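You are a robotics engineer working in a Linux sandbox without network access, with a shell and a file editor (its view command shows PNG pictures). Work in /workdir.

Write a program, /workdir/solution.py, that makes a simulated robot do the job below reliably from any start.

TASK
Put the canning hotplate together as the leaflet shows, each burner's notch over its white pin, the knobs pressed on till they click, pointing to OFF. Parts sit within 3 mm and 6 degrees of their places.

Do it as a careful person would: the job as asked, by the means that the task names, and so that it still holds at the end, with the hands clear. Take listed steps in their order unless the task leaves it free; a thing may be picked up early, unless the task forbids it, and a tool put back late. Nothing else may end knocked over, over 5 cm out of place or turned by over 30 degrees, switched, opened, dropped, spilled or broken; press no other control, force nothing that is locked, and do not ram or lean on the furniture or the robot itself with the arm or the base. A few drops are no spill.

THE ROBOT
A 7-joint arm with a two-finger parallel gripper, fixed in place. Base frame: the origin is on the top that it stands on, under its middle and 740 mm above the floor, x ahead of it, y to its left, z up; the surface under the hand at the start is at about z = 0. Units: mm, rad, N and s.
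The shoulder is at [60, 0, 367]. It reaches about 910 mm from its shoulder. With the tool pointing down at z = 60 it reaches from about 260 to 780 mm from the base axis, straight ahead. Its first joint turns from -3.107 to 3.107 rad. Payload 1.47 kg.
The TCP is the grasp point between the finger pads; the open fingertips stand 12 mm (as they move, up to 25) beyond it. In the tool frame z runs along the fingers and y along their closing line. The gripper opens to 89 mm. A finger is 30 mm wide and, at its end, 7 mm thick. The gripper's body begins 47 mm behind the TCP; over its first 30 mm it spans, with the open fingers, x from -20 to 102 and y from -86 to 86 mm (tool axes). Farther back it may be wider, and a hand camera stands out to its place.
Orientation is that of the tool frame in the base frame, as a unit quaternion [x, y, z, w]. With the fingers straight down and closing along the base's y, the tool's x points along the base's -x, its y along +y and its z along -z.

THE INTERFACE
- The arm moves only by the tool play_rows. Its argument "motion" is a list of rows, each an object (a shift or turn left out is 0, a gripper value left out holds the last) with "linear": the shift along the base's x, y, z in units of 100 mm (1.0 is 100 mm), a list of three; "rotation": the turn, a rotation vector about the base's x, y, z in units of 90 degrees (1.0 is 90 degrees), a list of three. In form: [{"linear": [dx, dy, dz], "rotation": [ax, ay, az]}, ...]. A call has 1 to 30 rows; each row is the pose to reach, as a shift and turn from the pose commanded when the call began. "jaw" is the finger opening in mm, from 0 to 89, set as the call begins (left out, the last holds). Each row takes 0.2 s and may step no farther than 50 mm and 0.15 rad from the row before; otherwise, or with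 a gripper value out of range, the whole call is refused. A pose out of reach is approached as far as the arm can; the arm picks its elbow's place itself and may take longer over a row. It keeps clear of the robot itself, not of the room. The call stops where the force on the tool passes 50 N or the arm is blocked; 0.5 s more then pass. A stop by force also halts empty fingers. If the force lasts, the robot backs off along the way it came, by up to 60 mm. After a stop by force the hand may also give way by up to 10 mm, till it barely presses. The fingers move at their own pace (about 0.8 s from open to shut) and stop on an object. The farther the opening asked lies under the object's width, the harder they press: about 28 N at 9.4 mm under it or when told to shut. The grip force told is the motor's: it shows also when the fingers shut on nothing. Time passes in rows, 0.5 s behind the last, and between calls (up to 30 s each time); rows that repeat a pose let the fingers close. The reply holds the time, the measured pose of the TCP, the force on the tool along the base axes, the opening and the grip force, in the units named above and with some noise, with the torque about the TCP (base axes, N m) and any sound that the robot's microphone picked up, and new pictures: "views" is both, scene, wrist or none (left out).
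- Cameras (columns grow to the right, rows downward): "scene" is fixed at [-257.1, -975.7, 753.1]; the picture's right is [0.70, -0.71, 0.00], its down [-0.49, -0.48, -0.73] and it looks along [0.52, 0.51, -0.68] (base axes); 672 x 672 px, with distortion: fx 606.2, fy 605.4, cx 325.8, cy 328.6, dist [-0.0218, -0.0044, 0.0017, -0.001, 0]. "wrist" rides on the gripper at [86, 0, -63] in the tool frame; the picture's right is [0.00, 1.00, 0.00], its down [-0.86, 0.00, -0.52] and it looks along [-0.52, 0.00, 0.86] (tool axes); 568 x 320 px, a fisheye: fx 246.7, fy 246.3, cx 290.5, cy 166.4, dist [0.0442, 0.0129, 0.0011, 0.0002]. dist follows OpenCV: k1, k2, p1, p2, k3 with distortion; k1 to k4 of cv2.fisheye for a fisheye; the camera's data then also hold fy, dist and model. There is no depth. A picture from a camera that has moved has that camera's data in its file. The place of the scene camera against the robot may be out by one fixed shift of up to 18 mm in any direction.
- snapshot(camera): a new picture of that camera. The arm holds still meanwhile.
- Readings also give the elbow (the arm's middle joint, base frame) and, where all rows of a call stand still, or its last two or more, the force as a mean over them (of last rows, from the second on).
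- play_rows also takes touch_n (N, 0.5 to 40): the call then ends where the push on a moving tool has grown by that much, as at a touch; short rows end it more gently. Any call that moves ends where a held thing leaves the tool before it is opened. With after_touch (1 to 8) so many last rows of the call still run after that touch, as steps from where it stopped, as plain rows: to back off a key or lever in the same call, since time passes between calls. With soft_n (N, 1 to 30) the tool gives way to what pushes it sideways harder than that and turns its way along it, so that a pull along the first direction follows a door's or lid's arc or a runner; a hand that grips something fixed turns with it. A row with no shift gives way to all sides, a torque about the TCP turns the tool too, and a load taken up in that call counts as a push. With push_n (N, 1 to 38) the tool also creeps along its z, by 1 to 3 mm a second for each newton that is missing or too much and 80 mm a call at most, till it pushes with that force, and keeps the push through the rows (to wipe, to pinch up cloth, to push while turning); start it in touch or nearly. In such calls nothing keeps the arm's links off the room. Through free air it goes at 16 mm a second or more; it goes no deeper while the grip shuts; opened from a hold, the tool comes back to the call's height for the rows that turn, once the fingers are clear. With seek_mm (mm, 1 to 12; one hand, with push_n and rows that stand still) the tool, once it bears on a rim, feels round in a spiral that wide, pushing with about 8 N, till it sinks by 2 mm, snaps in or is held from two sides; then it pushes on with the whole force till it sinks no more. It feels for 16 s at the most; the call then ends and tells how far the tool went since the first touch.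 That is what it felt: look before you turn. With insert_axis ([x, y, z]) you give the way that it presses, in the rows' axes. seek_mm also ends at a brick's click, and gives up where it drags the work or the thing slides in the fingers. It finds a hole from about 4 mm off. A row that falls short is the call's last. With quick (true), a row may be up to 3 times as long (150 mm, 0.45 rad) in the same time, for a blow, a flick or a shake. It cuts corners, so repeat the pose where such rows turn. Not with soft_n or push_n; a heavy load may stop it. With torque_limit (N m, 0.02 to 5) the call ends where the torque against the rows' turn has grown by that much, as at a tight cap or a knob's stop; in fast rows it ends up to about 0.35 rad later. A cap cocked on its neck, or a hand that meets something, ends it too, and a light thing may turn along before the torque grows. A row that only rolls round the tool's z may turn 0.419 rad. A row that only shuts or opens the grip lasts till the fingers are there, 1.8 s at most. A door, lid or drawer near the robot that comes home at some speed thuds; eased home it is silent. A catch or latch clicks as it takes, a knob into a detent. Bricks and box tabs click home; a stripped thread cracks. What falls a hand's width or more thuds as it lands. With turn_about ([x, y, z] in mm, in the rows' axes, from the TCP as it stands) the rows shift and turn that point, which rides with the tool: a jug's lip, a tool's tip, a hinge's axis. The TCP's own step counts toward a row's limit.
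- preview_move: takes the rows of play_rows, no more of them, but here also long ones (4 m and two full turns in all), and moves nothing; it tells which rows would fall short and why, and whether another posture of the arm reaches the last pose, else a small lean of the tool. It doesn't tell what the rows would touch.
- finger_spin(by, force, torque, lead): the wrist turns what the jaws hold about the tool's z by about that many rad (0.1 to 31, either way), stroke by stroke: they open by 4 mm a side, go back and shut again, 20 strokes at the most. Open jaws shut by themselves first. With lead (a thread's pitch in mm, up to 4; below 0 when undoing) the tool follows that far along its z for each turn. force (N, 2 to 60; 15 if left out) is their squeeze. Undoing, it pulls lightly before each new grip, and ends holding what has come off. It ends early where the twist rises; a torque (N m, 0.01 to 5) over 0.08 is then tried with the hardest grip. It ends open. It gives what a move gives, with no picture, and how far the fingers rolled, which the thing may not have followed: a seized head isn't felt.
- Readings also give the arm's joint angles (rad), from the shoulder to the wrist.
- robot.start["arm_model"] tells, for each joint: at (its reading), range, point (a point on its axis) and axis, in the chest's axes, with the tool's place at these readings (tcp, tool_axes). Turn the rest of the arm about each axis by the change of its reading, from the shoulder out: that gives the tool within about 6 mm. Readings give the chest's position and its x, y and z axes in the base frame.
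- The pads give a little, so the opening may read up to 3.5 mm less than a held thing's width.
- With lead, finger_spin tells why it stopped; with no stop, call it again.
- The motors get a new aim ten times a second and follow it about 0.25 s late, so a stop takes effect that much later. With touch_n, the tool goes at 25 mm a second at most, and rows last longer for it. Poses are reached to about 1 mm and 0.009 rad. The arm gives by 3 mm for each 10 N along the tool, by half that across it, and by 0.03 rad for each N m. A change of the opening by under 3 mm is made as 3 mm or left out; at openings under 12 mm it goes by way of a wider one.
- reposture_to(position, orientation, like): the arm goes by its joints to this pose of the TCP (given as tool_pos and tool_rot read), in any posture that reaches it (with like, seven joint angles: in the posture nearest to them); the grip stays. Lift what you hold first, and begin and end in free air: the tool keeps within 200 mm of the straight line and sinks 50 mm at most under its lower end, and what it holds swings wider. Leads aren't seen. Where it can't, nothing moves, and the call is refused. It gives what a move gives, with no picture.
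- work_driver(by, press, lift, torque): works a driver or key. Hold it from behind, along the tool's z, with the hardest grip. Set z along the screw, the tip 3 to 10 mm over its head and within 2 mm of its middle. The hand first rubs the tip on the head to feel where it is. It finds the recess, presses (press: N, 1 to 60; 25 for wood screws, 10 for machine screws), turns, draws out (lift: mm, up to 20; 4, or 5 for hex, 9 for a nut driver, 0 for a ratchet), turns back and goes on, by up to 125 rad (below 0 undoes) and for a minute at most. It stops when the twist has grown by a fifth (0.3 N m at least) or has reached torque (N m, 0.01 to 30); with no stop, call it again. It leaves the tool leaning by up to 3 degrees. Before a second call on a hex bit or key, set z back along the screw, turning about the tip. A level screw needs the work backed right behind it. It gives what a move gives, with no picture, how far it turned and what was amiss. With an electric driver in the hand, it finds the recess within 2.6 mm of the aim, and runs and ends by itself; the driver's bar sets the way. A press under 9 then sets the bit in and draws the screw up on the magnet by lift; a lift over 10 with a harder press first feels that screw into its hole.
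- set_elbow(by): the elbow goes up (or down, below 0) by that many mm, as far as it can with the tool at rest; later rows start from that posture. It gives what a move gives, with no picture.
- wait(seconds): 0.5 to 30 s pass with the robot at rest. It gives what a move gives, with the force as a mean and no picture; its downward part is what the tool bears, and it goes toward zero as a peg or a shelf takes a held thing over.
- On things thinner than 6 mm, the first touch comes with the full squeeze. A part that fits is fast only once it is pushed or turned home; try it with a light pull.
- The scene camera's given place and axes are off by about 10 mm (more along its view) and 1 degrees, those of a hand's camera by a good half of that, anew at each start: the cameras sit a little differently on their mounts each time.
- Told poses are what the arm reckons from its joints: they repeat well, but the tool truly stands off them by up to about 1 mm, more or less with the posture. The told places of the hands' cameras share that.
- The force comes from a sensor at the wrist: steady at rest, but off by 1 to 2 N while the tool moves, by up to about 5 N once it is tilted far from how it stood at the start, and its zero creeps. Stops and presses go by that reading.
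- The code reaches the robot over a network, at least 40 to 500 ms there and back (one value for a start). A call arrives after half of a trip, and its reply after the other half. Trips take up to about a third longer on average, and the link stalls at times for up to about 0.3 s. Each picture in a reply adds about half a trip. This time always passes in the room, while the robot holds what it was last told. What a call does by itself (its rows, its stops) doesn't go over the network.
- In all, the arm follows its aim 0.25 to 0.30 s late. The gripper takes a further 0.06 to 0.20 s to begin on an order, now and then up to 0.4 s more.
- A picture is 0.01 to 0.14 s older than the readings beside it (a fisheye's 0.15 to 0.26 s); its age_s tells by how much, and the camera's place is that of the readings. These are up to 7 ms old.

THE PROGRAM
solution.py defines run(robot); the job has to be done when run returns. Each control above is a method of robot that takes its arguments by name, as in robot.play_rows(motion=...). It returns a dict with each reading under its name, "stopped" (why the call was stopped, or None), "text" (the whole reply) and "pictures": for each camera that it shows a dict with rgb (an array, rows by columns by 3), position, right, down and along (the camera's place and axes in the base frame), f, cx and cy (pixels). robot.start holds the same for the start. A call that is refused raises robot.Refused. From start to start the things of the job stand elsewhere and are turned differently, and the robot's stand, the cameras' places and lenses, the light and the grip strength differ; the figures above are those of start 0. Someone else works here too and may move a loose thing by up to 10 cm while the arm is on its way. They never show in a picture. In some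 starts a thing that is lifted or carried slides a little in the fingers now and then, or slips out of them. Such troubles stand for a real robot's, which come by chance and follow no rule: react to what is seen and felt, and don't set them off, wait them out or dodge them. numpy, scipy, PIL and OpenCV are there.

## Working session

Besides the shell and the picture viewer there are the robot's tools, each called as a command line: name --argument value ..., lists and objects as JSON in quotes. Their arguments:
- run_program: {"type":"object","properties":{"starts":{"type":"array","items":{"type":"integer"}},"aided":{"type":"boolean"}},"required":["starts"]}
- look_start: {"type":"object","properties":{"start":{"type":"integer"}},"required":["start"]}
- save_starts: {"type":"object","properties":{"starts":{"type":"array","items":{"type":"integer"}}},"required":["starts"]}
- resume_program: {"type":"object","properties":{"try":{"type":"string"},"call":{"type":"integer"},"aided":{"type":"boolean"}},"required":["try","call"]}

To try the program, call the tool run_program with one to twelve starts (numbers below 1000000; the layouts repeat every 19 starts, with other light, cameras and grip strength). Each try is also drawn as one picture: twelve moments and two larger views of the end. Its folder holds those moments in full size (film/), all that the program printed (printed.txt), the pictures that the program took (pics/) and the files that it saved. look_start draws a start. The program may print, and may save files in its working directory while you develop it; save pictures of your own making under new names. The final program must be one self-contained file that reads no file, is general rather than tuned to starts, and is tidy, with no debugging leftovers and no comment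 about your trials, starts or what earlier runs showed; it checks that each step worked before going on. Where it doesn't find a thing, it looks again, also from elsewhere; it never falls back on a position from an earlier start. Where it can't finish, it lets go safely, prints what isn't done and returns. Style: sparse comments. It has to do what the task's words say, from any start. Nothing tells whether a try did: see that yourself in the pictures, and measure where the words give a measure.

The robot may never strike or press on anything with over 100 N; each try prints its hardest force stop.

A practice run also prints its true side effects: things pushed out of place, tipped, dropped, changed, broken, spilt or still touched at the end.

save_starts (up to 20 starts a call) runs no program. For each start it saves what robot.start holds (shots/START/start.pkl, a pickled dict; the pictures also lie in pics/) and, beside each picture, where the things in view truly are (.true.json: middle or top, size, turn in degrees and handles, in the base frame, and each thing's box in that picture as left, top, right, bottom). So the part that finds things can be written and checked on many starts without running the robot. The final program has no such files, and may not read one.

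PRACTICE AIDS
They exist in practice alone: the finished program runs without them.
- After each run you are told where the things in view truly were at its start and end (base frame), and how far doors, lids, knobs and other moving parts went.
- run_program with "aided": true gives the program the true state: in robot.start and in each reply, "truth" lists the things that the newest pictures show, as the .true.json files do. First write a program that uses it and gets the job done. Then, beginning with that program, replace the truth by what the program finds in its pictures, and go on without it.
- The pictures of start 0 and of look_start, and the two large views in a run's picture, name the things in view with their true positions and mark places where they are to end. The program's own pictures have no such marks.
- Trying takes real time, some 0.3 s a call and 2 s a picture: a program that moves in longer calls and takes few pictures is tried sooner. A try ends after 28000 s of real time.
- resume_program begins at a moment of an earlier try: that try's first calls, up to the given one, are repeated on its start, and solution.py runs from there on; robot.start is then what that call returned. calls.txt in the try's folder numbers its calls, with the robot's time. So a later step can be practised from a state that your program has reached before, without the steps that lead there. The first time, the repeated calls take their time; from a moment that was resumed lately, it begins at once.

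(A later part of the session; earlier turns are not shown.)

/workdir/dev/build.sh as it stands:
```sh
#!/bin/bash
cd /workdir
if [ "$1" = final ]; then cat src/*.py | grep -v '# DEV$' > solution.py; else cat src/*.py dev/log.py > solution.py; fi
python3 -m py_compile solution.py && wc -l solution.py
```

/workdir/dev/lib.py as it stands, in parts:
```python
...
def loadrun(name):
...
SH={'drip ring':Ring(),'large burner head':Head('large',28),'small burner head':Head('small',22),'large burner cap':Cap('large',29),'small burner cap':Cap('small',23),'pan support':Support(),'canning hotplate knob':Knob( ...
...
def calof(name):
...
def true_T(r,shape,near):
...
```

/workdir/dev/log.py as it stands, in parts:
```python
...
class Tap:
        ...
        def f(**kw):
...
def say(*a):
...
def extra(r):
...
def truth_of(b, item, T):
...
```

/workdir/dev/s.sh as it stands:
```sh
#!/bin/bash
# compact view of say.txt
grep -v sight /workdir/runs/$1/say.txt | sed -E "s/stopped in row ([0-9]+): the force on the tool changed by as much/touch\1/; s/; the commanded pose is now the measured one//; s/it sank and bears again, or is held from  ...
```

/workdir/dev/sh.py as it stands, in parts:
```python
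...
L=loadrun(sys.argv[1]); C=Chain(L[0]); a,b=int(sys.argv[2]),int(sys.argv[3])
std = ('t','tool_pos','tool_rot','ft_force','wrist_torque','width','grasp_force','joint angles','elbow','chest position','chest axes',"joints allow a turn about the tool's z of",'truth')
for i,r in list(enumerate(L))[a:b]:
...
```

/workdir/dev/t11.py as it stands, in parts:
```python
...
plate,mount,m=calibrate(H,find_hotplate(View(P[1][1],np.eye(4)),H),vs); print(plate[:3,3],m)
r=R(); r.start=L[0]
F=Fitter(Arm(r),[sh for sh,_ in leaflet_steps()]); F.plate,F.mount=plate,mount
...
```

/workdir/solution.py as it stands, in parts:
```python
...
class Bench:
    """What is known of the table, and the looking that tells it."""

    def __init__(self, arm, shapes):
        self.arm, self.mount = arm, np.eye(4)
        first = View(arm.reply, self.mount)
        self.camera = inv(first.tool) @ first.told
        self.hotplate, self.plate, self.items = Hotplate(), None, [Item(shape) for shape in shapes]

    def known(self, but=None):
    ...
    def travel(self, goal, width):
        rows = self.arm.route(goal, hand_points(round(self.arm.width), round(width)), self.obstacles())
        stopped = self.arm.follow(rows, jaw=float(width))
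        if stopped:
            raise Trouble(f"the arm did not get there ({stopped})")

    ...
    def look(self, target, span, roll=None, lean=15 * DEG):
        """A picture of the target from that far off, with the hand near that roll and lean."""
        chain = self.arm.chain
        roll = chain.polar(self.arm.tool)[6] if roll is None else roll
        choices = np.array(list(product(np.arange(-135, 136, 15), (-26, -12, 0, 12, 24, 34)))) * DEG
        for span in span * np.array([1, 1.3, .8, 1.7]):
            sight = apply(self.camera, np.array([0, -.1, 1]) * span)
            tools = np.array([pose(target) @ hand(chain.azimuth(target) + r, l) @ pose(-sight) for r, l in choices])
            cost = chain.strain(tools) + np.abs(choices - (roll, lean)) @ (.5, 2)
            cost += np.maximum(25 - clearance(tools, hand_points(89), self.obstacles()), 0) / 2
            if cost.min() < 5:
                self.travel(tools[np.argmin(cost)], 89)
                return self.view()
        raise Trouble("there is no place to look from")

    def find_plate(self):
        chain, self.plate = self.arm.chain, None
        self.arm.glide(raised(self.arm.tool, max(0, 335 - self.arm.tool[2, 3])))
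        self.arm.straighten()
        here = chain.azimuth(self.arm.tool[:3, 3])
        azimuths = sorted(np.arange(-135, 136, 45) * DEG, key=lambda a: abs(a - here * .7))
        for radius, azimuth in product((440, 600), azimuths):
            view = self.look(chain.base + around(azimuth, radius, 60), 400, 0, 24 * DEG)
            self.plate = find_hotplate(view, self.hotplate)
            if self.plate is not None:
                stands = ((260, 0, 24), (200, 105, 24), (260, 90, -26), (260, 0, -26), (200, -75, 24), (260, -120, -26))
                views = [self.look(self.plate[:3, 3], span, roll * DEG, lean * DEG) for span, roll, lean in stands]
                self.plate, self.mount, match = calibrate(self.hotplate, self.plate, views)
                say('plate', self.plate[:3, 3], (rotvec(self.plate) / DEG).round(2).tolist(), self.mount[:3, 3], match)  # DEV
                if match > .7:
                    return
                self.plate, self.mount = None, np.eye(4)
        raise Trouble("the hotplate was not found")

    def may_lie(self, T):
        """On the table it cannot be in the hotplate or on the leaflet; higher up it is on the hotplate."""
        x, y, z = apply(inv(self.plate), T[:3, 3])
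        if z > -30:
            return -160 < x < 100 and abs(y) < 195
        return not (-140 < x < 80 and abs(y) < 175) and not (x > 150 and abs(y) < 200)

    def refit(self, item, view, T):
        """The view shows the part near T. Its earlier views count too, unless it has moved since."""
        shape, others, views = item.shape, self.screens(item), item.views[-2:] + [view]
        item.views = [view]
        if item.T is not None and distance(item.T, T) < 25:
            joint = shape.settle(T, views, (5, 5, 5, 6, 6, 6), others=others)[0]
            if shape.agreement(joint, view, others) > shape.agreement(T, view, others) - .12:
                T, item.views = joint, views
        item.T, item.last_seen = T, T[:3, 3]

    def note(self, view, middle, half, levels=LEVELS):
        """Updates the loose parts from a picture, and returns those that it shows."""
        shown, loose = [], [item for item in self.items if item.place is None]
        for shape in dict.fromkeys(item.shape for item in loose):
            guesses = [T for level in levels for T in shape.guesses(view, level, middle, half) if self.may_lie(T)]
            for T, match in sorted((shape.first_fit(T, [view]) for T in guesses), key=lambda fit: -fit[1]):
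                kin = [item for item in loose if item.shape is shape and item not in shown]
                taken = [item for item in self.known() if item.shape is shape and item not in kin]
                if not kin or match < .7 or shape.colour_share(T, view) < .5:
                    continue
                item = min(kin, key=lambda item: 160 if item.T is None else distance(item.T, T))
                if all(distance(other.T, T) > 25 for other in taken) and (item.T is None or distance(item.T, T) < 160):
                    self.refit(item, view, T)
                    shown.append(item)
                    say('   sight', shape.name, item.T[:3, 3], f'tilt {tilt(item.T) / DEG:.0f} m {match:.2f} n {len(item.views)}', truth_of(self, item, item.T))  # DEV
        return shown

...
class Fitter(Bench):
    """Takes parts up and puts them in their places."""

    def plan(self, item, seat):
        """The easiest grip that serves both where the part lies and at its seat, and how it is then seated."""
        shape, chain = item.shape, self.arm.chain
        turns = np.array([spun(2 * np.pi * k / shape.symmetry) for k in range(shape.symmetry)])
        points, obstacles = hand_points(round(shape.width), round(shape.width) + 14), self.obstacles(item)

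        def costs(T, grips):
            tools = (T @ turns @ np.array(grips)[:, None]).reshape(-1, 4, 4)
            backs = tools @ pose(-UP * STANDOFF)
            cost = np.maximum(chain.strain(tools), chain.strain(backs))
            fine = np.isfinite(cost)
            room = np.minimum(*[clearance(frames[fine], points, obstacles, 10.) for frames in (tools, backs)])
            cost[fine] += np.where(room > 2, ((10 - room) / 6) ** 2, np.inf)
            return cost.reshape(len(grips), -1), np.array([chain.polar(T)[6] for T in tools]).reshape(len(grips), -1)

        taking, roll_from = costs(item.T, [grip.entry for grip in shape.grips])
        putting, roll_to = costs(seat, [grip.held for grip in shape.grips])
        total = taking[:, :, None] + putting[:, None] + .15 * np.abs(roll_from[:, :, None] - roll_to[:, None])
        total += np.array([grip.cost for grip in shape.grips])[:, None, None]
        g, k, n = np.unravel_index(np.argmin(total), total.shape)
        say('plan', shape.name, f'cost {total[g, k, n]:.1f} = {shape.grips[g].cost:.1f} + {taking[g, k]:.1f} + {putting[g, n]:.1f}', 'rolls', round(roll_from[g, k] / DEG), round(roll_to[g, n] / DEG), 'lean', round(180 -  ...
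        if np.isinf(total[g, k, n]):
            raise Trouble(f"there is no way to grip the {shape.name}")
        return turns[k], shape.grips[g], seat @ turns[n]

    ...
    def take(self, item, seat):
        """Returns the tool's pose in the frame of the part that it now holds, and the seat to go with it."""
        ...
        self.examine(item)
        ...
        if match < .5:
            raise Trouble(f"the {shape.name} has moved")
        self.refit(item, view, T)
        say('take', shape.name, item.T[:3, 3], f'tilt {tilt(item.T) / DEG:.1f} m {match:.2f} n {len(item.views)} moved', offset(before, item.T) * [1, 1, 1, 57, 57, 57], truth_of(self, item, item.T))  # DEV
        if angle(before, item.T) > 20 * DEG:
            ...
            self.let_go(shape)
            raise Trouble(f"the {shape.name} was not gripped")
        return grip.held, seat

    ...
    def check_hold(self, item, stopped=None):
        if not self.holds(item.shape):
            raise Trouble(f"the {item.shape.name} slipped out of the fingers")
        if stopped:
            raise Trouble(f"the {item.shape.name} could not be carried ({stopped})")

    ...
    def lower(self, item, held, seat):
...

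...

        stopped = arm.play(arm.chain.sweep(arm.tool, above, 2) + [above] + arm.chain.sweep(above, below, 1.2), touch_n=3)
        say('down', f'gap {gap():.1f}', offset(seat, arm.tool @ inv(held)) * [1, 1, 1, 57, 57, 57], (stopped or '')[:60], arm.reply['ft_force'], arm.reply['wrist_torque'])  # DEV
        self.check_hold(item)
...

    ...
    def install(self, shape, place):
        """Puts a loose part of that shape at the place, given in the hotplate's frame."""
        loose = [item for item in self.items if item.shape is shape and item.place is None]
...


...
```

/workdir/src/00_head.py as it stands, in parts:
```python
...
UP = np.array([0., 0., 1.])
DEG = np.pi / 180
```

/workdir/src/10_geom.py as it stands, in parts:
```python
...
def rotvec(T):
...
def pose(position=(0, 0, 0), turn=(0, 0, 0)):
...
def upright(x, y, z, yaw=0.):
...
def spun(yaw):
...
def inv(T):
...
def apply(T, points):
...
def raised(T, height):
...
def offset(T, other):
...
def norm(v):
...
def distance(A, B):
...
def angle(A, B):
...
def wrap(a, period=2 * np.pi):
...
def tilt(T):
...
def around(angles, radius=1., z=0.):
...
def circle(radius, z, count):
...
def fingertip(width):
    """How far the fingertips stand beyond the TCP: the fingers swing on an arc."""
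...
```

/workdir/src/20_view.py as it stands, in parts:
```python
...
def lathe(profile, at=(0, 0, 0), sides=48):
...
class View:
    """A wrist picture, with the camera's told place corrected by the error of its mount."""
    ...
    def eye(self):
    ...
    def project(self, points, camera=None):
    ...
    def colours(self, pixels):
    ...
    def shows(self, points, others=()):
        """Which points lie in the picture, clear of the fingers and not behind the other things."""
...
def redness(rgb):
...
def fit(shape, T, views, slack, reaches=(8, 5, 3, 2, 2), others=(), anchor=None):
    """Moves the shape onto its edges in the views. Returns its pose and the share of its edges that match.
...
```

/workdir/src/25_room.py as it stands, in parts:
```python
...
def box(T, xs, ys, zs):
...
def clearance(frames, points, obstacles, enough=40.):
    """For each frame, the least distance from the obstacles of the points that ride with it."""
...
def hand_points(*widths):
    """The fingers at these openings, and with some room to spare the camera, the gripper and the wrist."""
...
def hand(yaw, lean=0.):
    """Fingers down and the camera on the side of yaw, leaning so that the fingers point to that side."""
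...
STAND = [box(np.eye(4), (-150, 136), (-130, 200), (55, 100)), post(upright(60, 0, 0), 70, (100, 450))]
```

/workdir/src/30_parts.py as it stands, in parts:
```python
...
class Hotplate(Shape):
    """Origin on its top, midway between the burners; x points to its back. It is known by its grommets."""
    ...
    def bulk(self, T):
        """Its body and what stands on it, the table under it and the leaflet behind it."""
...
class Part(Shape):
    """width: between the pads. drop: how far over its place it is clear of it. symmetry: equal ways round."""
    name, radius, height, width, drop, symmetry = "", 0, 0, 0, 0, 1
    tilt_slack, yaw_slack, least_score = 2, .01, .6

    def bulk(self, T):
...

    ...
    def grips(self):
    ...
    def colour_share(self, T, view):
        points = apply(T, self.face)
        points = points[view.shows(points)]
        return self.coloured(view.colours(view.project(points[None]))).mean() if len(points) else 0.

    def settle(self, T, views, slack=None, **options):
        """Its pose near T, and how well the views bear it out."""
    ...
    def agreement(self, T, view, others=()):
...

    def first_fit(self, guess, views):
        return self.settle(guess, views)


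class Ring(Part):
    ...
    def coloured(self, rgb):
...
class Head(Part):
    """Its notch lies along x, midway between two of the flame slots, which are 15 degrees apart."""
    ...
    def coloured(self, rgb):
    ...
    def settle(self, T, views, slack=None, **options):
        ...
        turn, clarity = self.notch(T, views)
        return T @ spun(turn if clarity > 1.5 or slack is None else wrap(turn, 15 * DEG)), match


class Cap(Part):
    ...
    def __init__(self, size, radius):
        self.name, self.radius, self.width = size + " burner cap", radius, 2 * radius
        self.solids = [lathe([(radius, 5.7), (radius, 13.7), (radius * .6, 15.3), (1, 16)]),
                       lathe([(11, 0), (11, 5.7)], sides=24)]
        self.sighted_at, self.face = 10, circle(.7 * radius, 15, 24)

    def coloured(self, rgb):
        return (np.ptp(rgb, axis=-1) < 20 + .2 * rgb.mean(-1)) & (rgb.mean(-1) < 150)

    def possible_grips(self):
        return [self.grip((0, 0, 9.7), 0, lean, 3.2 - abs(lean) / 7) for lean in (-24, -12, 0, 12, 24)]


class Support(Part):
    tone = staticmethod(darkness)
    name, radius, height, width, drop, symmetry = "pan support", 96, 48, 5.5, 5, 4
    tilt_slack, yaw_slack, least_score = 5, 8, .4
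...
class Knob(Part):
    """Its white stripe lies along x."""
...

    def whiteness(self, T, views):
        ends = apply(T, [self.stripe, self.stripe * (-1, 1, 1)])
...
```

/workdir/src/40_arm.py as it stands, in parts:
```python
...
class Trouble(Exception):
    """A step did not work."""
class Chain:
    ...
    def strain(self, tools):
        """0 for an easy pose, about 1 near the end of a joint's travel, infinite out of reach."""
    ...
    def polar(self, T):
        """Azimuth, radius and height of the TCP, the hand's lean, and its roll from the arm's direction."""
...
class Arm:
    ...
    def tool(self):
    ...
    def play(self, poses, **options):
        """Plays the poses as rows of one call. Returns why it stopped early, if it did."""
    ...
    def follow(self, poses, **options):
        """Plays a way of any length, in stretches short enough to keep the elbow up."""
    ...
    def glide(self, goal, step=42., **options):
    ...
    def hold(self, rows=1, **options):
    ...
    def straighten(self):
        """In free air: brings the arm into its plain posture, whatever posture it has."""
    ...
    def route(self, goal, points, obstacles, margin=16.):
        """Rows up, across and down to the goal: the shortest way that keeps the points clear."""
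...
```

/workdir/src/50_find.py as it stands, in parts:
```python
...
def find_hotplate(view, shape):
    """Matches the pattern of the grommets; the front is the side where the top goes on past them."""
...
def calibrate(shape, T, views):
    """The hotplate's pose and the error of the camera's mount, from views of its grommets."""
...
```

View /workdir/dev/a.png

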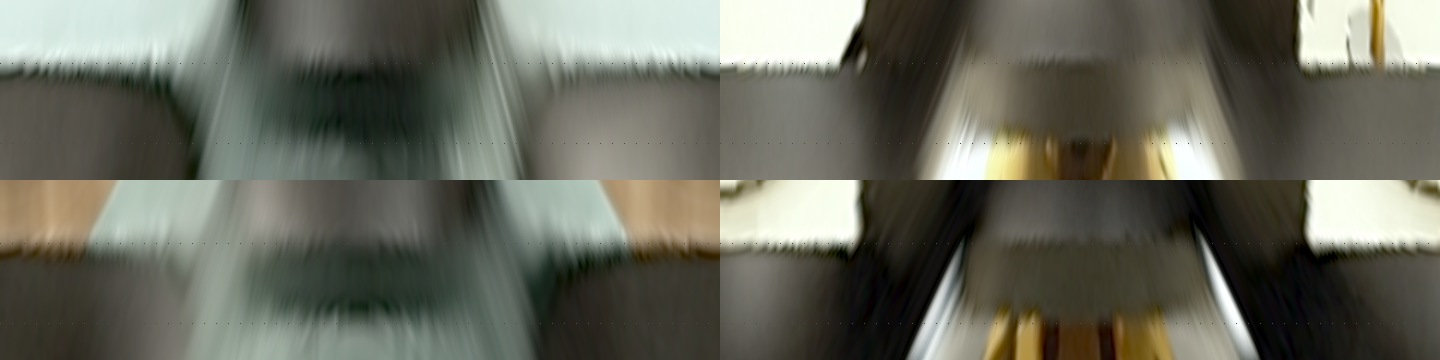

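```bash
cd /workdir; python3 - <<'E'
p='src/30_parts.py'; s=open(p).read()
s=s.replace('''    """width: between the pads. drop: how far over its place it is clear of it. symmetry: equal ways round."""
    name, radius, height, width, drop, symmetry = "", 0, 0, 0, 0, 1
''','''    """width: between the pads. drop: how far over its place it is clear of it. symmetry: equal ways round.
    sag: how much lower it may come to hang in the fingers."""
    name, radius, height, width, drop, symmetry, sag = "", 0, 0, 0, 0, 1, 8
''')
s=s.replace('''        points = apply(T, self.face)
        points = points[view.shows(points)]
        return self.coloured(view.colours(view.project(points[None]))).mean() if len(points) else 0.
''','''        points = apply(T, self.face)
        return np.mean(self.coloured(view.colours(view.project(points[None]))) & view.shows(points))
''')
s=s.replace('''        return T @ spun(turn if clarity > 1.5 or slack is None else wrap(turn, 15 * DEG)), match
''','''        if slack is not None and (clarity < 1.5 or abs(turn) < 7 * DEG):
            turn = wrap(turn, 15 * DEG) * min(1, slack[5] / 3)
        return T @ spun(turn), match
''')
s=s.replace('''lathe([(radius, 5.7), (radius, 13.7), (radius * .6, 15.3), (1, 16)]),
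                       lathe([(11, 0), (11, 5.7)], sides=24)]''','''lathe([(radius, 6), (radius, 13.6), (radius * .6, 15.3), (1, 16)]),
                       lathe([(11, 0), (11, 6)], sides=24)]''')
s=s.replace('''circle(.7 * radius, 15, 24)

''','''circle(.7 * radius, 15, 24)

    def marks(self, eye):
        crease = circle(self.radius, 13.6, 32)
        crease = crease[crease[:, :2] @ eye[:2] > self.radius * (self.radius + .4 * eye[2])]
        return [(crease, np.cross(UP, crease))]

''')
s=s.replace('''name, radius, height, width, drop, symmetry = "pan support", 96, 48, 5.5, 5, 4''','''name, radius, height, width, drop, symmetry, sag = "pan support", 96, 48, 5.8, 5, 4, 50''')
open(p,'w').write(s)
E
cat > src/60_job.py <<'E'


# ---------------------------------------------------------------- looking round

LEVELS = (0, 8)  # on the table or on a board


class Item:
    """One of the parts: its pose where known, the views that tell it, and its place once it has it."""

    def __init__(self, shape):
        self.shape, self.T, self.views, self.last_seen, self.place = shape, None, [], None, None

    @property
    def middle(self):
        return apply(self.T, UP * self.shape.height / 2)


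class Bench:
    """What is known of the table, and the looking that tells it."""

    def __init__(self, arm, shapes):
        self.arm, self.mount = arm, np.eye(4)
        first = View(arm.reply, self.mount)
        self.camera = inv(first.tool) @ first.told
        self.hotplate, self.plate, self.items = Hotplate(), None, [Item(shape) for shape in shapes]

    def known(self, but=None):
        return [item for item in self.items if item is not but and item.T is not None]

    def obstacles(self, but=None):
        if self.plate is None:
            return STAND + [box(np.eye(4), (-2000, 2000), (-2000, 2000), (-400, 262))]
        things = [thing for item in self.known(but) for thing in item.shape.bulk(item.T)]
        return STAND + self.hotplate.bulk(self.plate) + things

    def screens(self, but=None):
        """The other things, as far as they may hide something."""
        others = [(item.shape.solids, item.T, .97) for item in self.known(but) if not isinstance(item.shape, Ring)]
        return others + [(self.hotplate.bosses, self.plate, .97)]

    def travel(self, goal, width):
        rows = self.arm.route(goal, hand_points(round(self.arm.width), round(width)), self.obstacles())
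        stopped = self.arm.follow(rows, jaw=float(width))
        if stopped:
            raise Trouble(f"the arm did not get there ({stopped})")

    def view(self):
        self.arm.hold(views="wrist")
        return View(self.arm.reply, self.mount)

    def look(self, target, span, roll=None, lean=15 * DEG):
        """A picture of the target from about that far off, with the hand near that roll and lean."""
        chain = self.arm.chain
        roll = chain.polar(self.arm.tool)[6] if roll is None else roll
        stands = np.array(list(product(np.arange(-135, 136, 15) * DEG, np.array([-26, -12, 0, 12, 24, 34]) * DEG,
                                       (1, 1.3, 1.7, 2.2))))
        tools = np.array([pose(target) @ hand(chain.azimuth(target) + r, l)
                          @ pose(-apply(self.camera, np.array([0, -.1, 1]) * span * s)) for r, l, s in stands])
        cost = .5 * np.abs(stands[:, 0] - roll) + 5 * (stands[:, 1] - lean) ** 2 + 2.5 * np.log(stands[:, 2])
        cost += chain.strain(tools) + np.maximum(25 - clearance(tools, hand_points(89), self.obstacles()), 0) / 2
        if cost.min() > 7:
            raise Trouble("there is no place to look from")
        self.travel(tools[np.argmin(cost)], 89)
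        return self.view()

    def find_plate(self):
        chain, self.plate, self.mount = self.arm.chain, None, np.eye(4)
        self.arm.glide(raised(self.arm.tool, max(0, 335 - self.arm.tool[2, 3])))
        self.arm.straighten()
        here = chain.azimuth(self.arm.tool[:3, 3])
        azimuths = sorted(np.arange(-135, 136, 45) * DEG, key=lambda a: abs(a - here * .7))
        stands = ((260, 0, 24), (200, 105, 24), (260, 90, -26), (260, 0, -26), (200, -75, 24), (260, -120, -26))
        for radius, azimuth in product((440, 600), azimuths):
            with suppress(Trouble):
                view = self.look(chain.base + around(azimuth, radius, 60), 400, 0, 24 * DEG)
                self.plate = find_hotplate(view, self.hotplate)
                if self.plate is None:
                    continue
                views = [self.look(self.plate[:3, 3], span, roll * DEG, lean * DEG) for span, roll, lean in stands]
                self.plate, mount, match = calibrate(self.hotplate, self.plate, views)
                say('plate', self.plate[:3, 3], (rotvec(self.plate) / DEG).round(2).tolist(), mount[:3, 3], match)  # DEV
                if match > .7:
                    self.mount = mount
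                    return
            self.plate = None
        raise Trouble("the hotplate was not found")

    def plate_in(self, view, others=()):
        """The hotplate's pose as this picture has it."""
        plate, match = fit(self.hotplate, self.plate, [view], (1, 1, .7, .1, .1, .2), (4, 3, 2),
                           self.screens() + list(others))
        say('   plate', f'{match:.2f}', offset(self.plate, plate)[:3])  # DEV
        if match < .4 or distance(plate, self.plate) > 3.5:
            raise PlateMoved("the hotplate is not where it was")
        return plate

    def may_lie(self, T):
        """On the table it cannot be in the hotplate or on the leaflet; higher up it is on the hotplate."""
        x, y, z = apply(inv(self.plate), T[:3, 3])
        if z > -30:
            return -160 < x < 100 and abs(y) < 195
        return not (-140 < x < 80 and abs(y) < 175) and not (x > 150 and abs(y) < 200)

    def refit(self, item, view, T):
        """The view shows the part near T. Its earlier views count too, unless it has moved since."""
        shape, others, views = item.shape, self.screens(item), item.views[-2:] + [view]
        item.views = [view]
        if item.T is not None and distance(item.T, T) < 25:
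            joint = shape.settle(T, views, (5, 5, 5, 6, 6, 6), others=others)[0]
            if shape.agreement(joint, view, others) > shape.agreement(T, view, others) - .12:
                T, item.views = joint, views
        item.T, item.last_seen = T, T[:3, 3]

    def note(self, view, middle, half, wanted, levels=LEVELS):
        """Looks for the wanted parts in a picture, and returns those that it shows."""
        shown = []
        for shape in dict.fromkeys(item.shape for item in wanted):
            kin = [item for item in wanted if item.shape is shape]
            guesses = [T for level in levels for T in shape.guesses(view, level, middle, half) if self.may_lie(T)]
            guesses += [item.T for item in kin if item.T is not None]
            others = [screen for screen in self.screens() if screen[0] is not shape.solids]
            for T, match in sorted((shape.first_fit(T, view, others) for T in guesses), key=lambda fit: -fit[1]):
                if not kin or match < .7 or shape.colour_share(T, view) < .5:
                    continue
                item = min(kin, key=lambda item: 160 if item.T is None else distance(item.T, T))
                if all(distance(other.T, T) > 25 for other in self.known(item) if other.shape is shape):
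                    self.refit(item, view, T)
                    kin.remove(item)
                    shown.append(item)
                    say('   sight', shape.name, item.T[:3, 3], f'tilt {tilt(item.T) / DEG:.0f} m {match:.2f} n {len(item.views)}', truth_of(self, item, item.T))  # DEV
        return shown

    def search(self, enough):
        """Looks over the table for the parts that are missing, from one place after another, till it has enough."""
        missing = [item for item in self.items if item.T is None]
        spots = [item.last_seen for item in missing if item.last_seen is not None]
        levels = LEVELS + (Hotplate.HEIGHT, Hotplate.HEIGHT + 12) * bool(spots)
        spots += list(apply(self.plate, [(x, y, -45) for x, y in (
            (-30, -340), (-30, 340), (-40, 0), (-230, -250), (-230, 250), (60, -480), (60, 480), (-300, 0))]))
        for (roll, span), spot in product(((-45, 380), (70, 280)), spots):
            if enough():
                return
            with suppress(Trouble):
                view = self.look(spot, span, roll * DEG, 24 * DEG)
                self.note(view, spot, 300, [item for item in missing if item.T is None], levels)

    def examine(self, item):
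        """Takes a close look at the part, wherever it has got to."""
        for attempt in range(4):
            self.search(lambda: item.T is not None)
            if item.T is None:
                break
            aim = item.middle
            view = self.look(aim, (125 + 1.3 * item.shape.radius) * (1 + attempt / 4), (None, 70 * DEG, -70 * DEG, 0)[attempt])
            if not self.note(view, aim, 150, [item], LEVELS if item.T[2, 3] < 35 else (item.T[2, 3],)):
                item.T = None
            elif norm(item.middle - aim) < 30:
                return
        raise Trouble(f"the {item.shape.name} was not found")


# ---------------------------------------------------------------- the job

STANDOFF = 40  # the hand comes and goes along its fingers, from this far off
HOVER = 18


class Fitter(Bench):
    """Takes parts up and puts them in their places."""
    load = held = taken_at = None  # the part in the hand, the tool in that part's frame, and where it was taken

    def awkwardness(self, item, tools):
        """For each pose of the tool at the part: how near it is to the arm's limits and to the things round it."""
        width, backs = round(item.shape.width), tools @ pose(-UP * STANDOFF)
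        cost = np.maximum(self.arm.chain.strain(tools), self.arm.chain.strain(backs))
        fine, points, obstacles = np.isfinite(cost), hand_points(width, width + 14), self.obstacles(item)
        room = np.minimum(*[clearance(frames[fine], points, obstacles, 10.) for frames in (tools, backs)])
        return cost, fine, room

    def plan(self, item, seat):
        """The easiest grip that serves both where the part lies and at its seat, and how it is then seated."""
        shape, chain = item.shape, self.arm.chain
        turns = np.array([spun(2 * np.pi * k / shape.symmetry) for k in range(shape.symmetry)])

        def costs(T, grips):
            tools = (T @ turns @ np.array(grips)[:, None]).reshape(-1, 4, 4)
            cost, fine, room = self.awkwardness(item, tools)
            cost[fine] += np.where(room > 2, ((10 - room) / 6) ** 2, np.inf)
            return cost.reshape(len(grips), -1), np.array([chain.polar(T)[6] for T in tools]).reshape(len(grips), -1)

        taking, roll_from = costs(item.T, [grip.entry for grip in shape.grips])
        putting, roll_to = costs(seat, [grip.held for grip in shape.grips])
        total = taking[:, :, None] + putting[:, None] + .15 * np.abs(roll_from[:, :, None] - roll_to[:, None])
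        total += np.array([grip.cost for grip in shape.grips])[:, None, None]
        g, k, n = np.unravel_index(np.argmin(total), total.shape)
        say('plan', shape.name, f'cost {total[g, k, n]:.1f} = {shape.grips[g].cost:.1f} + {taking[g, k]:.1f} + {putting[g, n]:.1f}', 'rolls', round(roll_from[g, k] / DEG), round(roll_to[g, n] / DEG), 'lean', round(180 - tilt(shape.grips[g].entry) / DEG))  # DEV
        if np.isinf(total[g, k, n]):
            raise Trouble(f"there is no way to grip the {shape.name}")
        return turns[k], shape.grips[g], seat @ turns[n]

    def holds(self, shape):
        return abs(self.arm.width - shape.width + .5) < 3 and self.arm.reply["grasp_force"] > 8

    def take(self, item, seat):
        """Grips the part, and returns its seat, turned to suit the grip."""
        arm, shape = self.arm, item.shape
        turn, grip, seat = self.plan(item, seat)
        self.travel(item.T @ turn @ grip.entry @ pose(-UP * STANDOFF), shape.width + 14)
        view, before = self.view(), item.T
        T, match = shape.settle(item.T, [view], (3, 3, 2, 2, 2, 3), others=self.screens(item))
        if match > .5:
            self.refit(item, view, T)
        say('take', shape.name, item.T[:3, 3], f'tilt {tilt(item.T) / DEG:.1f} m {match:.2f} n {len(item.views)} moved', offset(before, item.T) * [1, 1, 1, 57, 57, 57], truth_of(self, item, item.T))  # DEV
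        if match <= .5 or angle(before, item.T) > 20 * DEG:
            raise Trouble(f"the {shape.name} has moved")
        goal = item.T @ turn @ grip.entry
        near = goal @ pose(-UP * (STANDOFF - 8))
        touched = arm.play(arm.chain.sweep(arm.tool, near, 5) + arm.chain.sweep(near, goal, 5) + [goal], touch_n=6)
        if not touched:
            arm.hold(jaw=0)
        say('shut', arm.width, arm.reply['grasp_force'], touched, offset(goal, arm.tool) * [1, 1, 1, 57, 57, 57], arm.reply['ft_force'])  # DEV
        if touched or not self.holds(shape):
            self.let_go(shape)
            raise Trouble(f"the {shape.name} was not gripped")
        self.load, self.held, self.taken_at, item.T = item, grip.held, goal, None
        return seat

    def let_go(self, shape):
        self.load = None
        self.arm.hold(jaw=float(min(89, max(self.arm.width, shape.width) + 12)))
        self.arm.glide(self.arm.tool @ pose(-UP * STANDOFF), 12)

    def check_hold(self, stopped=None):
        item = self.load
        item.last_seen = (self.arm.tool @ inv(self.held))[:3, 3] * (1, 1, 0) + UP * 30
        if not self.holds(item.shape):
            raise Trouble(f"the {item.shape.name} slipped out of the fingers")
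        if stopped:
            raise Trouble(f"the {item.shape.name} could not be carried ({stopped})")

    def carry(self, tool):
        """Takes the load to that pose of the tool, with room under it in case it sags."""
        arm, shape = self.arm, self.load.shape
        points = apply(inv(self.held), np.vstack([shape.points, shape.points - UP * shape.sag]))
        points = np.vstack([hand_points(round(shape.width)), points])
        self.check_hold(arm.follow(arm.route(tool, points, self.obstacles())))

    def in_hand(self, view):
        """The load's pose. It is taken to have slid only where that fits the picture clearly better."""
        shape, T = self.load.shape, view.tool @ inv(self.held)
        pads = view.tool @ pose(UP * (fingertip(shape.width) - 6))
        still, match = shape.settle(T, [view], (1, .5, 1, 1, 1, 1), anchor=pads, reaches=(3, 2, 2))
        if match > .85:
            return still, match
        slides = [pads @ pose(UP * slip, (0, swing * DEG, 0)) @ inv(pads) @ T
                  for slip, swing in product((0, 6), (0, -9, 9, -18, 18, -28, 28, -40, 40))]
        slid, best = max((shape.settle(T, [view], (4, 1, 4, 3, 5, 3), anchor=pads, reaches=(12, 8, 5, 3, 2, 2))
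                          for T in slides), key=lambda fit: fit[1] - angle(fit[0], T) / 5)
        say('   wide', f'{match:.2f} {best:.2f}', offset(T, slid) * [1, 1, 1, 57, 57, 57])  # DEV
        return (slid, best) if best > max(match + .1, .7) else (still, match)

    def line_up(self, seat):
        """Brings the load right over its seat, seeing both in one picture. Returns the seat as seen."""
        arm, item, shape, local = self.arm, self.load, self.load.shape, inv(self.plate) @ seat
        for _ in range(5):
            view = self.view()
            self.check_hold()
            T, match = self.in_hand(view)
            say('hand', f'm {match:.2f}', offset(inv(self.held), inv(view.tool) @ T) * [1, 1, 1, 57, 57, 57], arm.reply['ft_force'], truth_of(self, item, T))  # DEV
            self.held, seat = inv(T) @ view.tool, self.plate_in(view, [(shape.solids, T, 9.)]) @ local
            _, fine, room = self.awkwardness(item, np.array([seat @ self.held]))
            if match < .4 or not fine[0] or room[0] < .5:
                raise Trouble(f"the {shape.name} has slid too far in the fingers")
            hover = raised(seat, shape.drop + HOVER)
            error = offset(hover, T)
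            if norm(error[:2]) < 3 and -5 < error[2] < 14 and norm(error[3:]) < 4 * DEG:
                return seat
            self.check_hold(arm.glide(hover @ self.held, 10))
        raise Trouble(f"the {shape.name} could not be lined up")

    def lower(self, seat):
        """Lets the load down onto its seat, and tells whether it went home."""
        arm, shape, sweep = self.arm, self.load.shape, self.arm.chain.sweep
        above, below = raised(seat, shape.drop + 4) @ self.held, raised(seat, -4) @ self.held

        def gap():
            return (arm.tool @ inv(self.held) - seat)[2, 3]

        rows = sweep(arm.tool, above, 6) + [above]
        stopped = arm.play(rows + sweep(above, below, max(1.2, (shape.drop + 8) / (29 - len(rows)))), touch_n=3)
        say('down', f'gap {gap():.1f}', offset(seat, arm.tool @ inv(self.held)) * [1, 1, 1, 57, 57, 57], (stopped or '')[:60], arm.reply['ft_force'], arm.reply['wrist_torque'])  # DEV
        self.check_hold()
        if gap() > shape.drop + 3:
            return False
        if isinstance(shape, Knob):
            clicked = "snap" in arm.reply["text"]
            arm.hold(10, push_n=36, seek_mm=3, insert_axis=[0, 0, -1])
            say('press', f'gap {gap():.1f}', extra(arm.reply))  # DEV
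            return clicked or "snap" in arm.reply["text"]
        if gap() > 2.5:
            arm.hold(5, push_n=8, seek_mm=3, insert_axis=[0, 0, -1])
            say('seek', f'gap {gap():.1f}', extra(arm.reply))  # DEV
        return gap() < 2.5

    def put_back(self):
        """Sets the load down where it was taken or, failing that, right under the hand."""
        arm, item, shape = self.arm, self.load, self.load.shape
        with suppress(Trouble):
            self.check_hold(arm.glide(raised(arm.tool, 15), 8))
            self.carry(raised(self.taken_at, 12 + shape.sag))
        for _ in range(4):
            if not self.holds(shape) or arm.play(arm.chain.sweep(arm.tool, raised(arm.tool, -70), 3), touch_n=8):
                break
        item.last_seen = (arm.tool @ inv(self.held))[:3, 3]

    def sits(self, item, seat, view):
        """Whether the part is on its seat, by this view and, if need be, by others."""
        shape, views = item.shape, [view]
        for roll in (70 * DEG, -70 * DEG, None):
            seat_seen = self.plate_in(views[-1]) @ inv(self.plate) @ seat
            T, match = shape.settle(seat_seen, views[-2:], (2, 2, 1.5, 2, 2, 3), others=self.screens(item))
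            error = offset(seat_seen, T)
            say('sits', shape.name, f'm {match:.2f}', error * [1, 1, 1, 57, 57, 57], truth_of(self, item, T))  # DEV
            if match > .55 and norm(error[:3]) < 2.7 and norm(error[3:]) < 5.5 * DEG:
                return True
            if roll is not None:
                views.append(self.look(seat[:3, 3], 140 + 1.3 * shape.radius, roll, 0))
        return False

    def install(self, shape, place):
        """Puts a loose part of that shape at the place, given in the hotplate's frame."""
        loose = [item for item in self.items if item.shape is shape and item.place is None]
        item = min(loose, key=lambda item: (item.last_seen is None, norm(apply(self.plate, place[:3, 3]) - (
            0 if item.last_seen is None else item.last_seen))))
        self.examine(item)
        seat = self.take(item, self.plate @ place)
        self.check_hold(self.arm.glide(raised(self.arm.tool, 8 + shape.sag), 6))
        self.carry(raised(seat, shape.drop + HOVER + shape.sag) @ self.held)
        for _ in range(3):
            seat = self.line_up(seat)
            if self.lower(seat):
                break
            self.check_hold(self.arm.glide(raised(seat, shape.drop + HOVER) @ self.held, 6))
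        else:
            raise Trouble(f"the {shape.name} would not go home")
        item.T, item.views, item.last_seen = seat, [], seat[:3, 3]
        self.let_go(shape)
        if not self.sits(item, seat, self.view()):
            raise Trouble(f"the {shape.name} does not sit right")
        item.place = place

    def recover(self):
        """Frees the hand after a step has failed."""
        if self.load is not None:
            shape = self.load.shape
            if self.holds(shape):
                self.put_back()
            self.let_go(shape)


class PlateMoved(Trouble):
    pass


def leaflet_steps():
    left, right = Hotplate.seats
    ring, support, knob = Ring(), Support(), Knob()
    return [(ring, pose(left)), (ring, pose(right)),
            (Head("large", 28), upright(*left[:2], 2, np.pi)), (Head("small", 22), upright(*right[:2], 2, np.pi)),
            (Cap("large", 29), pose(left + 18 * UP)), (Cap("small", 23), pose(right + 18 * UP)),
            (support, pose(left)), (support, pose(right)),
            (knob, pose(Hotplate.stems[0] + 2 * UP)), (knob, pose(Hotplate.stems[1] + 2 * UP))]


def run(robot):
    steps = leaflet_steps()
    fitter = Fitter(Arm(robot), [shape for shape, _ in steps])
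    fitter.find_plate()
    fitter.search(lambda: len(fitter.known()) == len(steps))
    for shape, place in steps:
        for attempt in range(4):
            try:
                fitter.install(shape, place)
                break
            except Trouble as trouble:
                say('TROUBLE', trouble)  # DEV
                fitter.recover()
                if attempt == 3:
                    raise
    fitter.look(fitter.plate[:3, 3], 300, 0, 24 * DEG)
E
python3 - <<'E'
p='/workdir/src/30_parts.py'; s=open(p).read()
s=s.replace('''    def first_fit(self, guess, views):
        return self.settle(guess, views)
''','''    def first_fit(self, guess, view, others):
        return self.settle(guess, [view], others=others)
''')
a=s.index("    def whiteness(self")
s=s[:a]+'''    def whiteness(self, T, view):
        ends = apply(T, [self.stripe, self.stripe * (-1, 1, 1)])
        return np.diff(redness(view.colours(view.project(ends))).mean(1))[0]

    def first_fit(self, guess, view, others):
        """Tries the fin all ways round; the stripe tells which end is which."""
        fits = [self.settle(guess @ spun(k * np.pi / 4), [view], reaches=(6, 4, 2), others=others) for k in range(8)]
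        return self.settle(max(fits, key=lambda f: f[1] + self.whiteness(f[0], view))[0], [view], others=others)
'''
open(p,'w').write(s)
p='/workdir/dev/s.sh'; s=open(p).read()
s=s.replace("grep -v sight","grep -vE 'sight|   plate'")
open(p,'w').write(s)
E
dev/build.sh; cd dev; cat > t13.py <<'E'
# in-hand fits from logs: start from the true pose with a small error, or the pose of the previous picture
from lib import *
import lib
lib.say=lambda *a: print('      ',*a)
class R: pass
for n,cases in (('015_start17',((97,'large burner cap'),(99,'large burner cap'),(120,'small burner cap'),(122,'small burner cap'))),('015_start8',((121,'small burner cap'),(123,'small burner cap'))),('015_start4',((130,'small burner cap'),(132,'small burner cap'))),('015_start0',((92,'large burner cap'),(94,'large burner cap'),(116,'small burner cap'),(118,'small burner cap'),(141,'pan support'),(156,'pan support')))):
    L=loadrun(n); plate,mount=calof(n); r=R(); r.start=L[0]; F=Fitter(Arm(r),[]); 
    for i,nm in cases:
        S=SH[nm]; v=View(L[i],mount); T,t=true_T(L[i],S,v.tool[:3,3])
        if 'supp' in nm: T=plate@pose(Hotplate.seats[int(i>150)]+UP*30)
        F.load=Item(S); F.held=inv(T)@v.tool
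        Tf,m=F.in_hand(v); print(n,i,round(m,2),offset(T,Tf)*[1,1,1,57,57,57],apply(Tf,UP*S.height/2)-t['centre'],t['tilt'])
E
python3 t13.py
```

```text
1314 solution.py
          wide 0.78 0.78 [-0.07  0.47 -0.    0.33 -0.19  0.05]
015_start17 97 0.78 [ 0.02  0.46  0.08  0.33 -0.27 -0.  ] [-0.13  0.39  0.08] 1
          wide 0.70 0.70 [-0.99  0.26  0.36 -0.13 -0.74  0.03]
015_start17 99 0.7 [-0.86  0.23  0.5  -0.05 -0.65  0.01] [-0.98 -0.03  0.5 ] 1
          wide 0.82 0.84 [ 0.49 -0.59  1.21 -0.16 -1.06  0.12]
015_start17 120 0.82 [ 0.09 -0.62  0.84 -0.3  -0.57 -0.  ] [-0.58  0.09  0.84] 0
          wide 0.59 0.70 [-1.17  0.66 -1.84 -3.78 19.38 -0.07]
015_start17 122 0.59 [-0.06 -0.02  1.19  0.23 -0.7  -0.  ] [-0.03  0.17  1.19] 0
          wide 0.70 0.73 [-0.29 -1.48  1.51 -0.41  0.44  0.03]
015_start8 121 0.7 [ 0.32 -0.63  0.48  0.78 -0.36 -0.  ] [ 0.27 -0.74  0.47] 0
          wide 0.49 0.59 [-2.17 -5.67  5.63 -2.52  3.29  0.08]
015_start8 123 0.49 [-0.1  -0.51  0.63 -0.39  0.15 -0.  ] [-0.08 -0.45  0.63] 1
015_start4 130 0.88 [-1.04  0.48  1.57  0.2  -0.51 -0.  ] [-1.08  0.53  1.57] 1
          wide 0.67 0.69 [-0.96 -1.41  2.1  -1.66  0.17 -0.02]
015_start4 132 0.67 [-0.67 -0.24  0.98 -0.85 -0.14  0.01] [-0.69 -0.07  0.98] 1
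          wide 0.80 0.80 [ 0.18  0.12  0.62  0.96 -0.39  0.07]
015_start0 92 0.8 [ 0.12  0.15  0.67  0.84 -0.29 -0.  ] [ 0.08 -0.03  0.67] 1
          wide 0.65 0.71 [  1.1   -1.07  -4.6  -12.59 -11.61   0.39]
015_start0 94 0.65 [-0.58 -0.23  0.53  0.48  0.79 -0.01] [-0.55  0.12  0.53] 1
          wide 0.70 0.73 [-0.38 -0.24  0.81 -1.07 -0.21 -0.18]
015_start0 116 0.7 [-0.2   0.05  0.52 -0.45 -0.35 -0.  ] [-0.21  0.17  0.52] 1
          wide 0.36 0.55 [  0.34   0.28  -1.24  19.11 -11.82  -0.21]
015_start0 118 0.36 [-0.63  0.61  0.96 -0.19 -0.08  0.  ] [-0.47  0.78  0.96] 1
015_start0 141 0.95 [-3.54  0.55 -3.71  0.14  4.3  -0.07] [-0.03  0.58 -0.81] 4
          wide 0.18 0.94 [-14.58  -0.78  -9.09  -0.05  18.36   0.11]
015_start0 156 0.94 [-14.58  -0.78  -9.09  -0.05  18.36   0.11] [-0.58  0.34 -0.28] 18
```

```bash
cd /workdir; sed -i 's/best > max(match + .1, .7)/best > max(match + .1, .74)/; s/if match < .4 or not fine\[0\]/if match < .33 or not fine[0]/; s/^HOVER = 18/HOVER = 22/' src/60_job.py; dev/build.sh
```

```text
1314 solution.py
```

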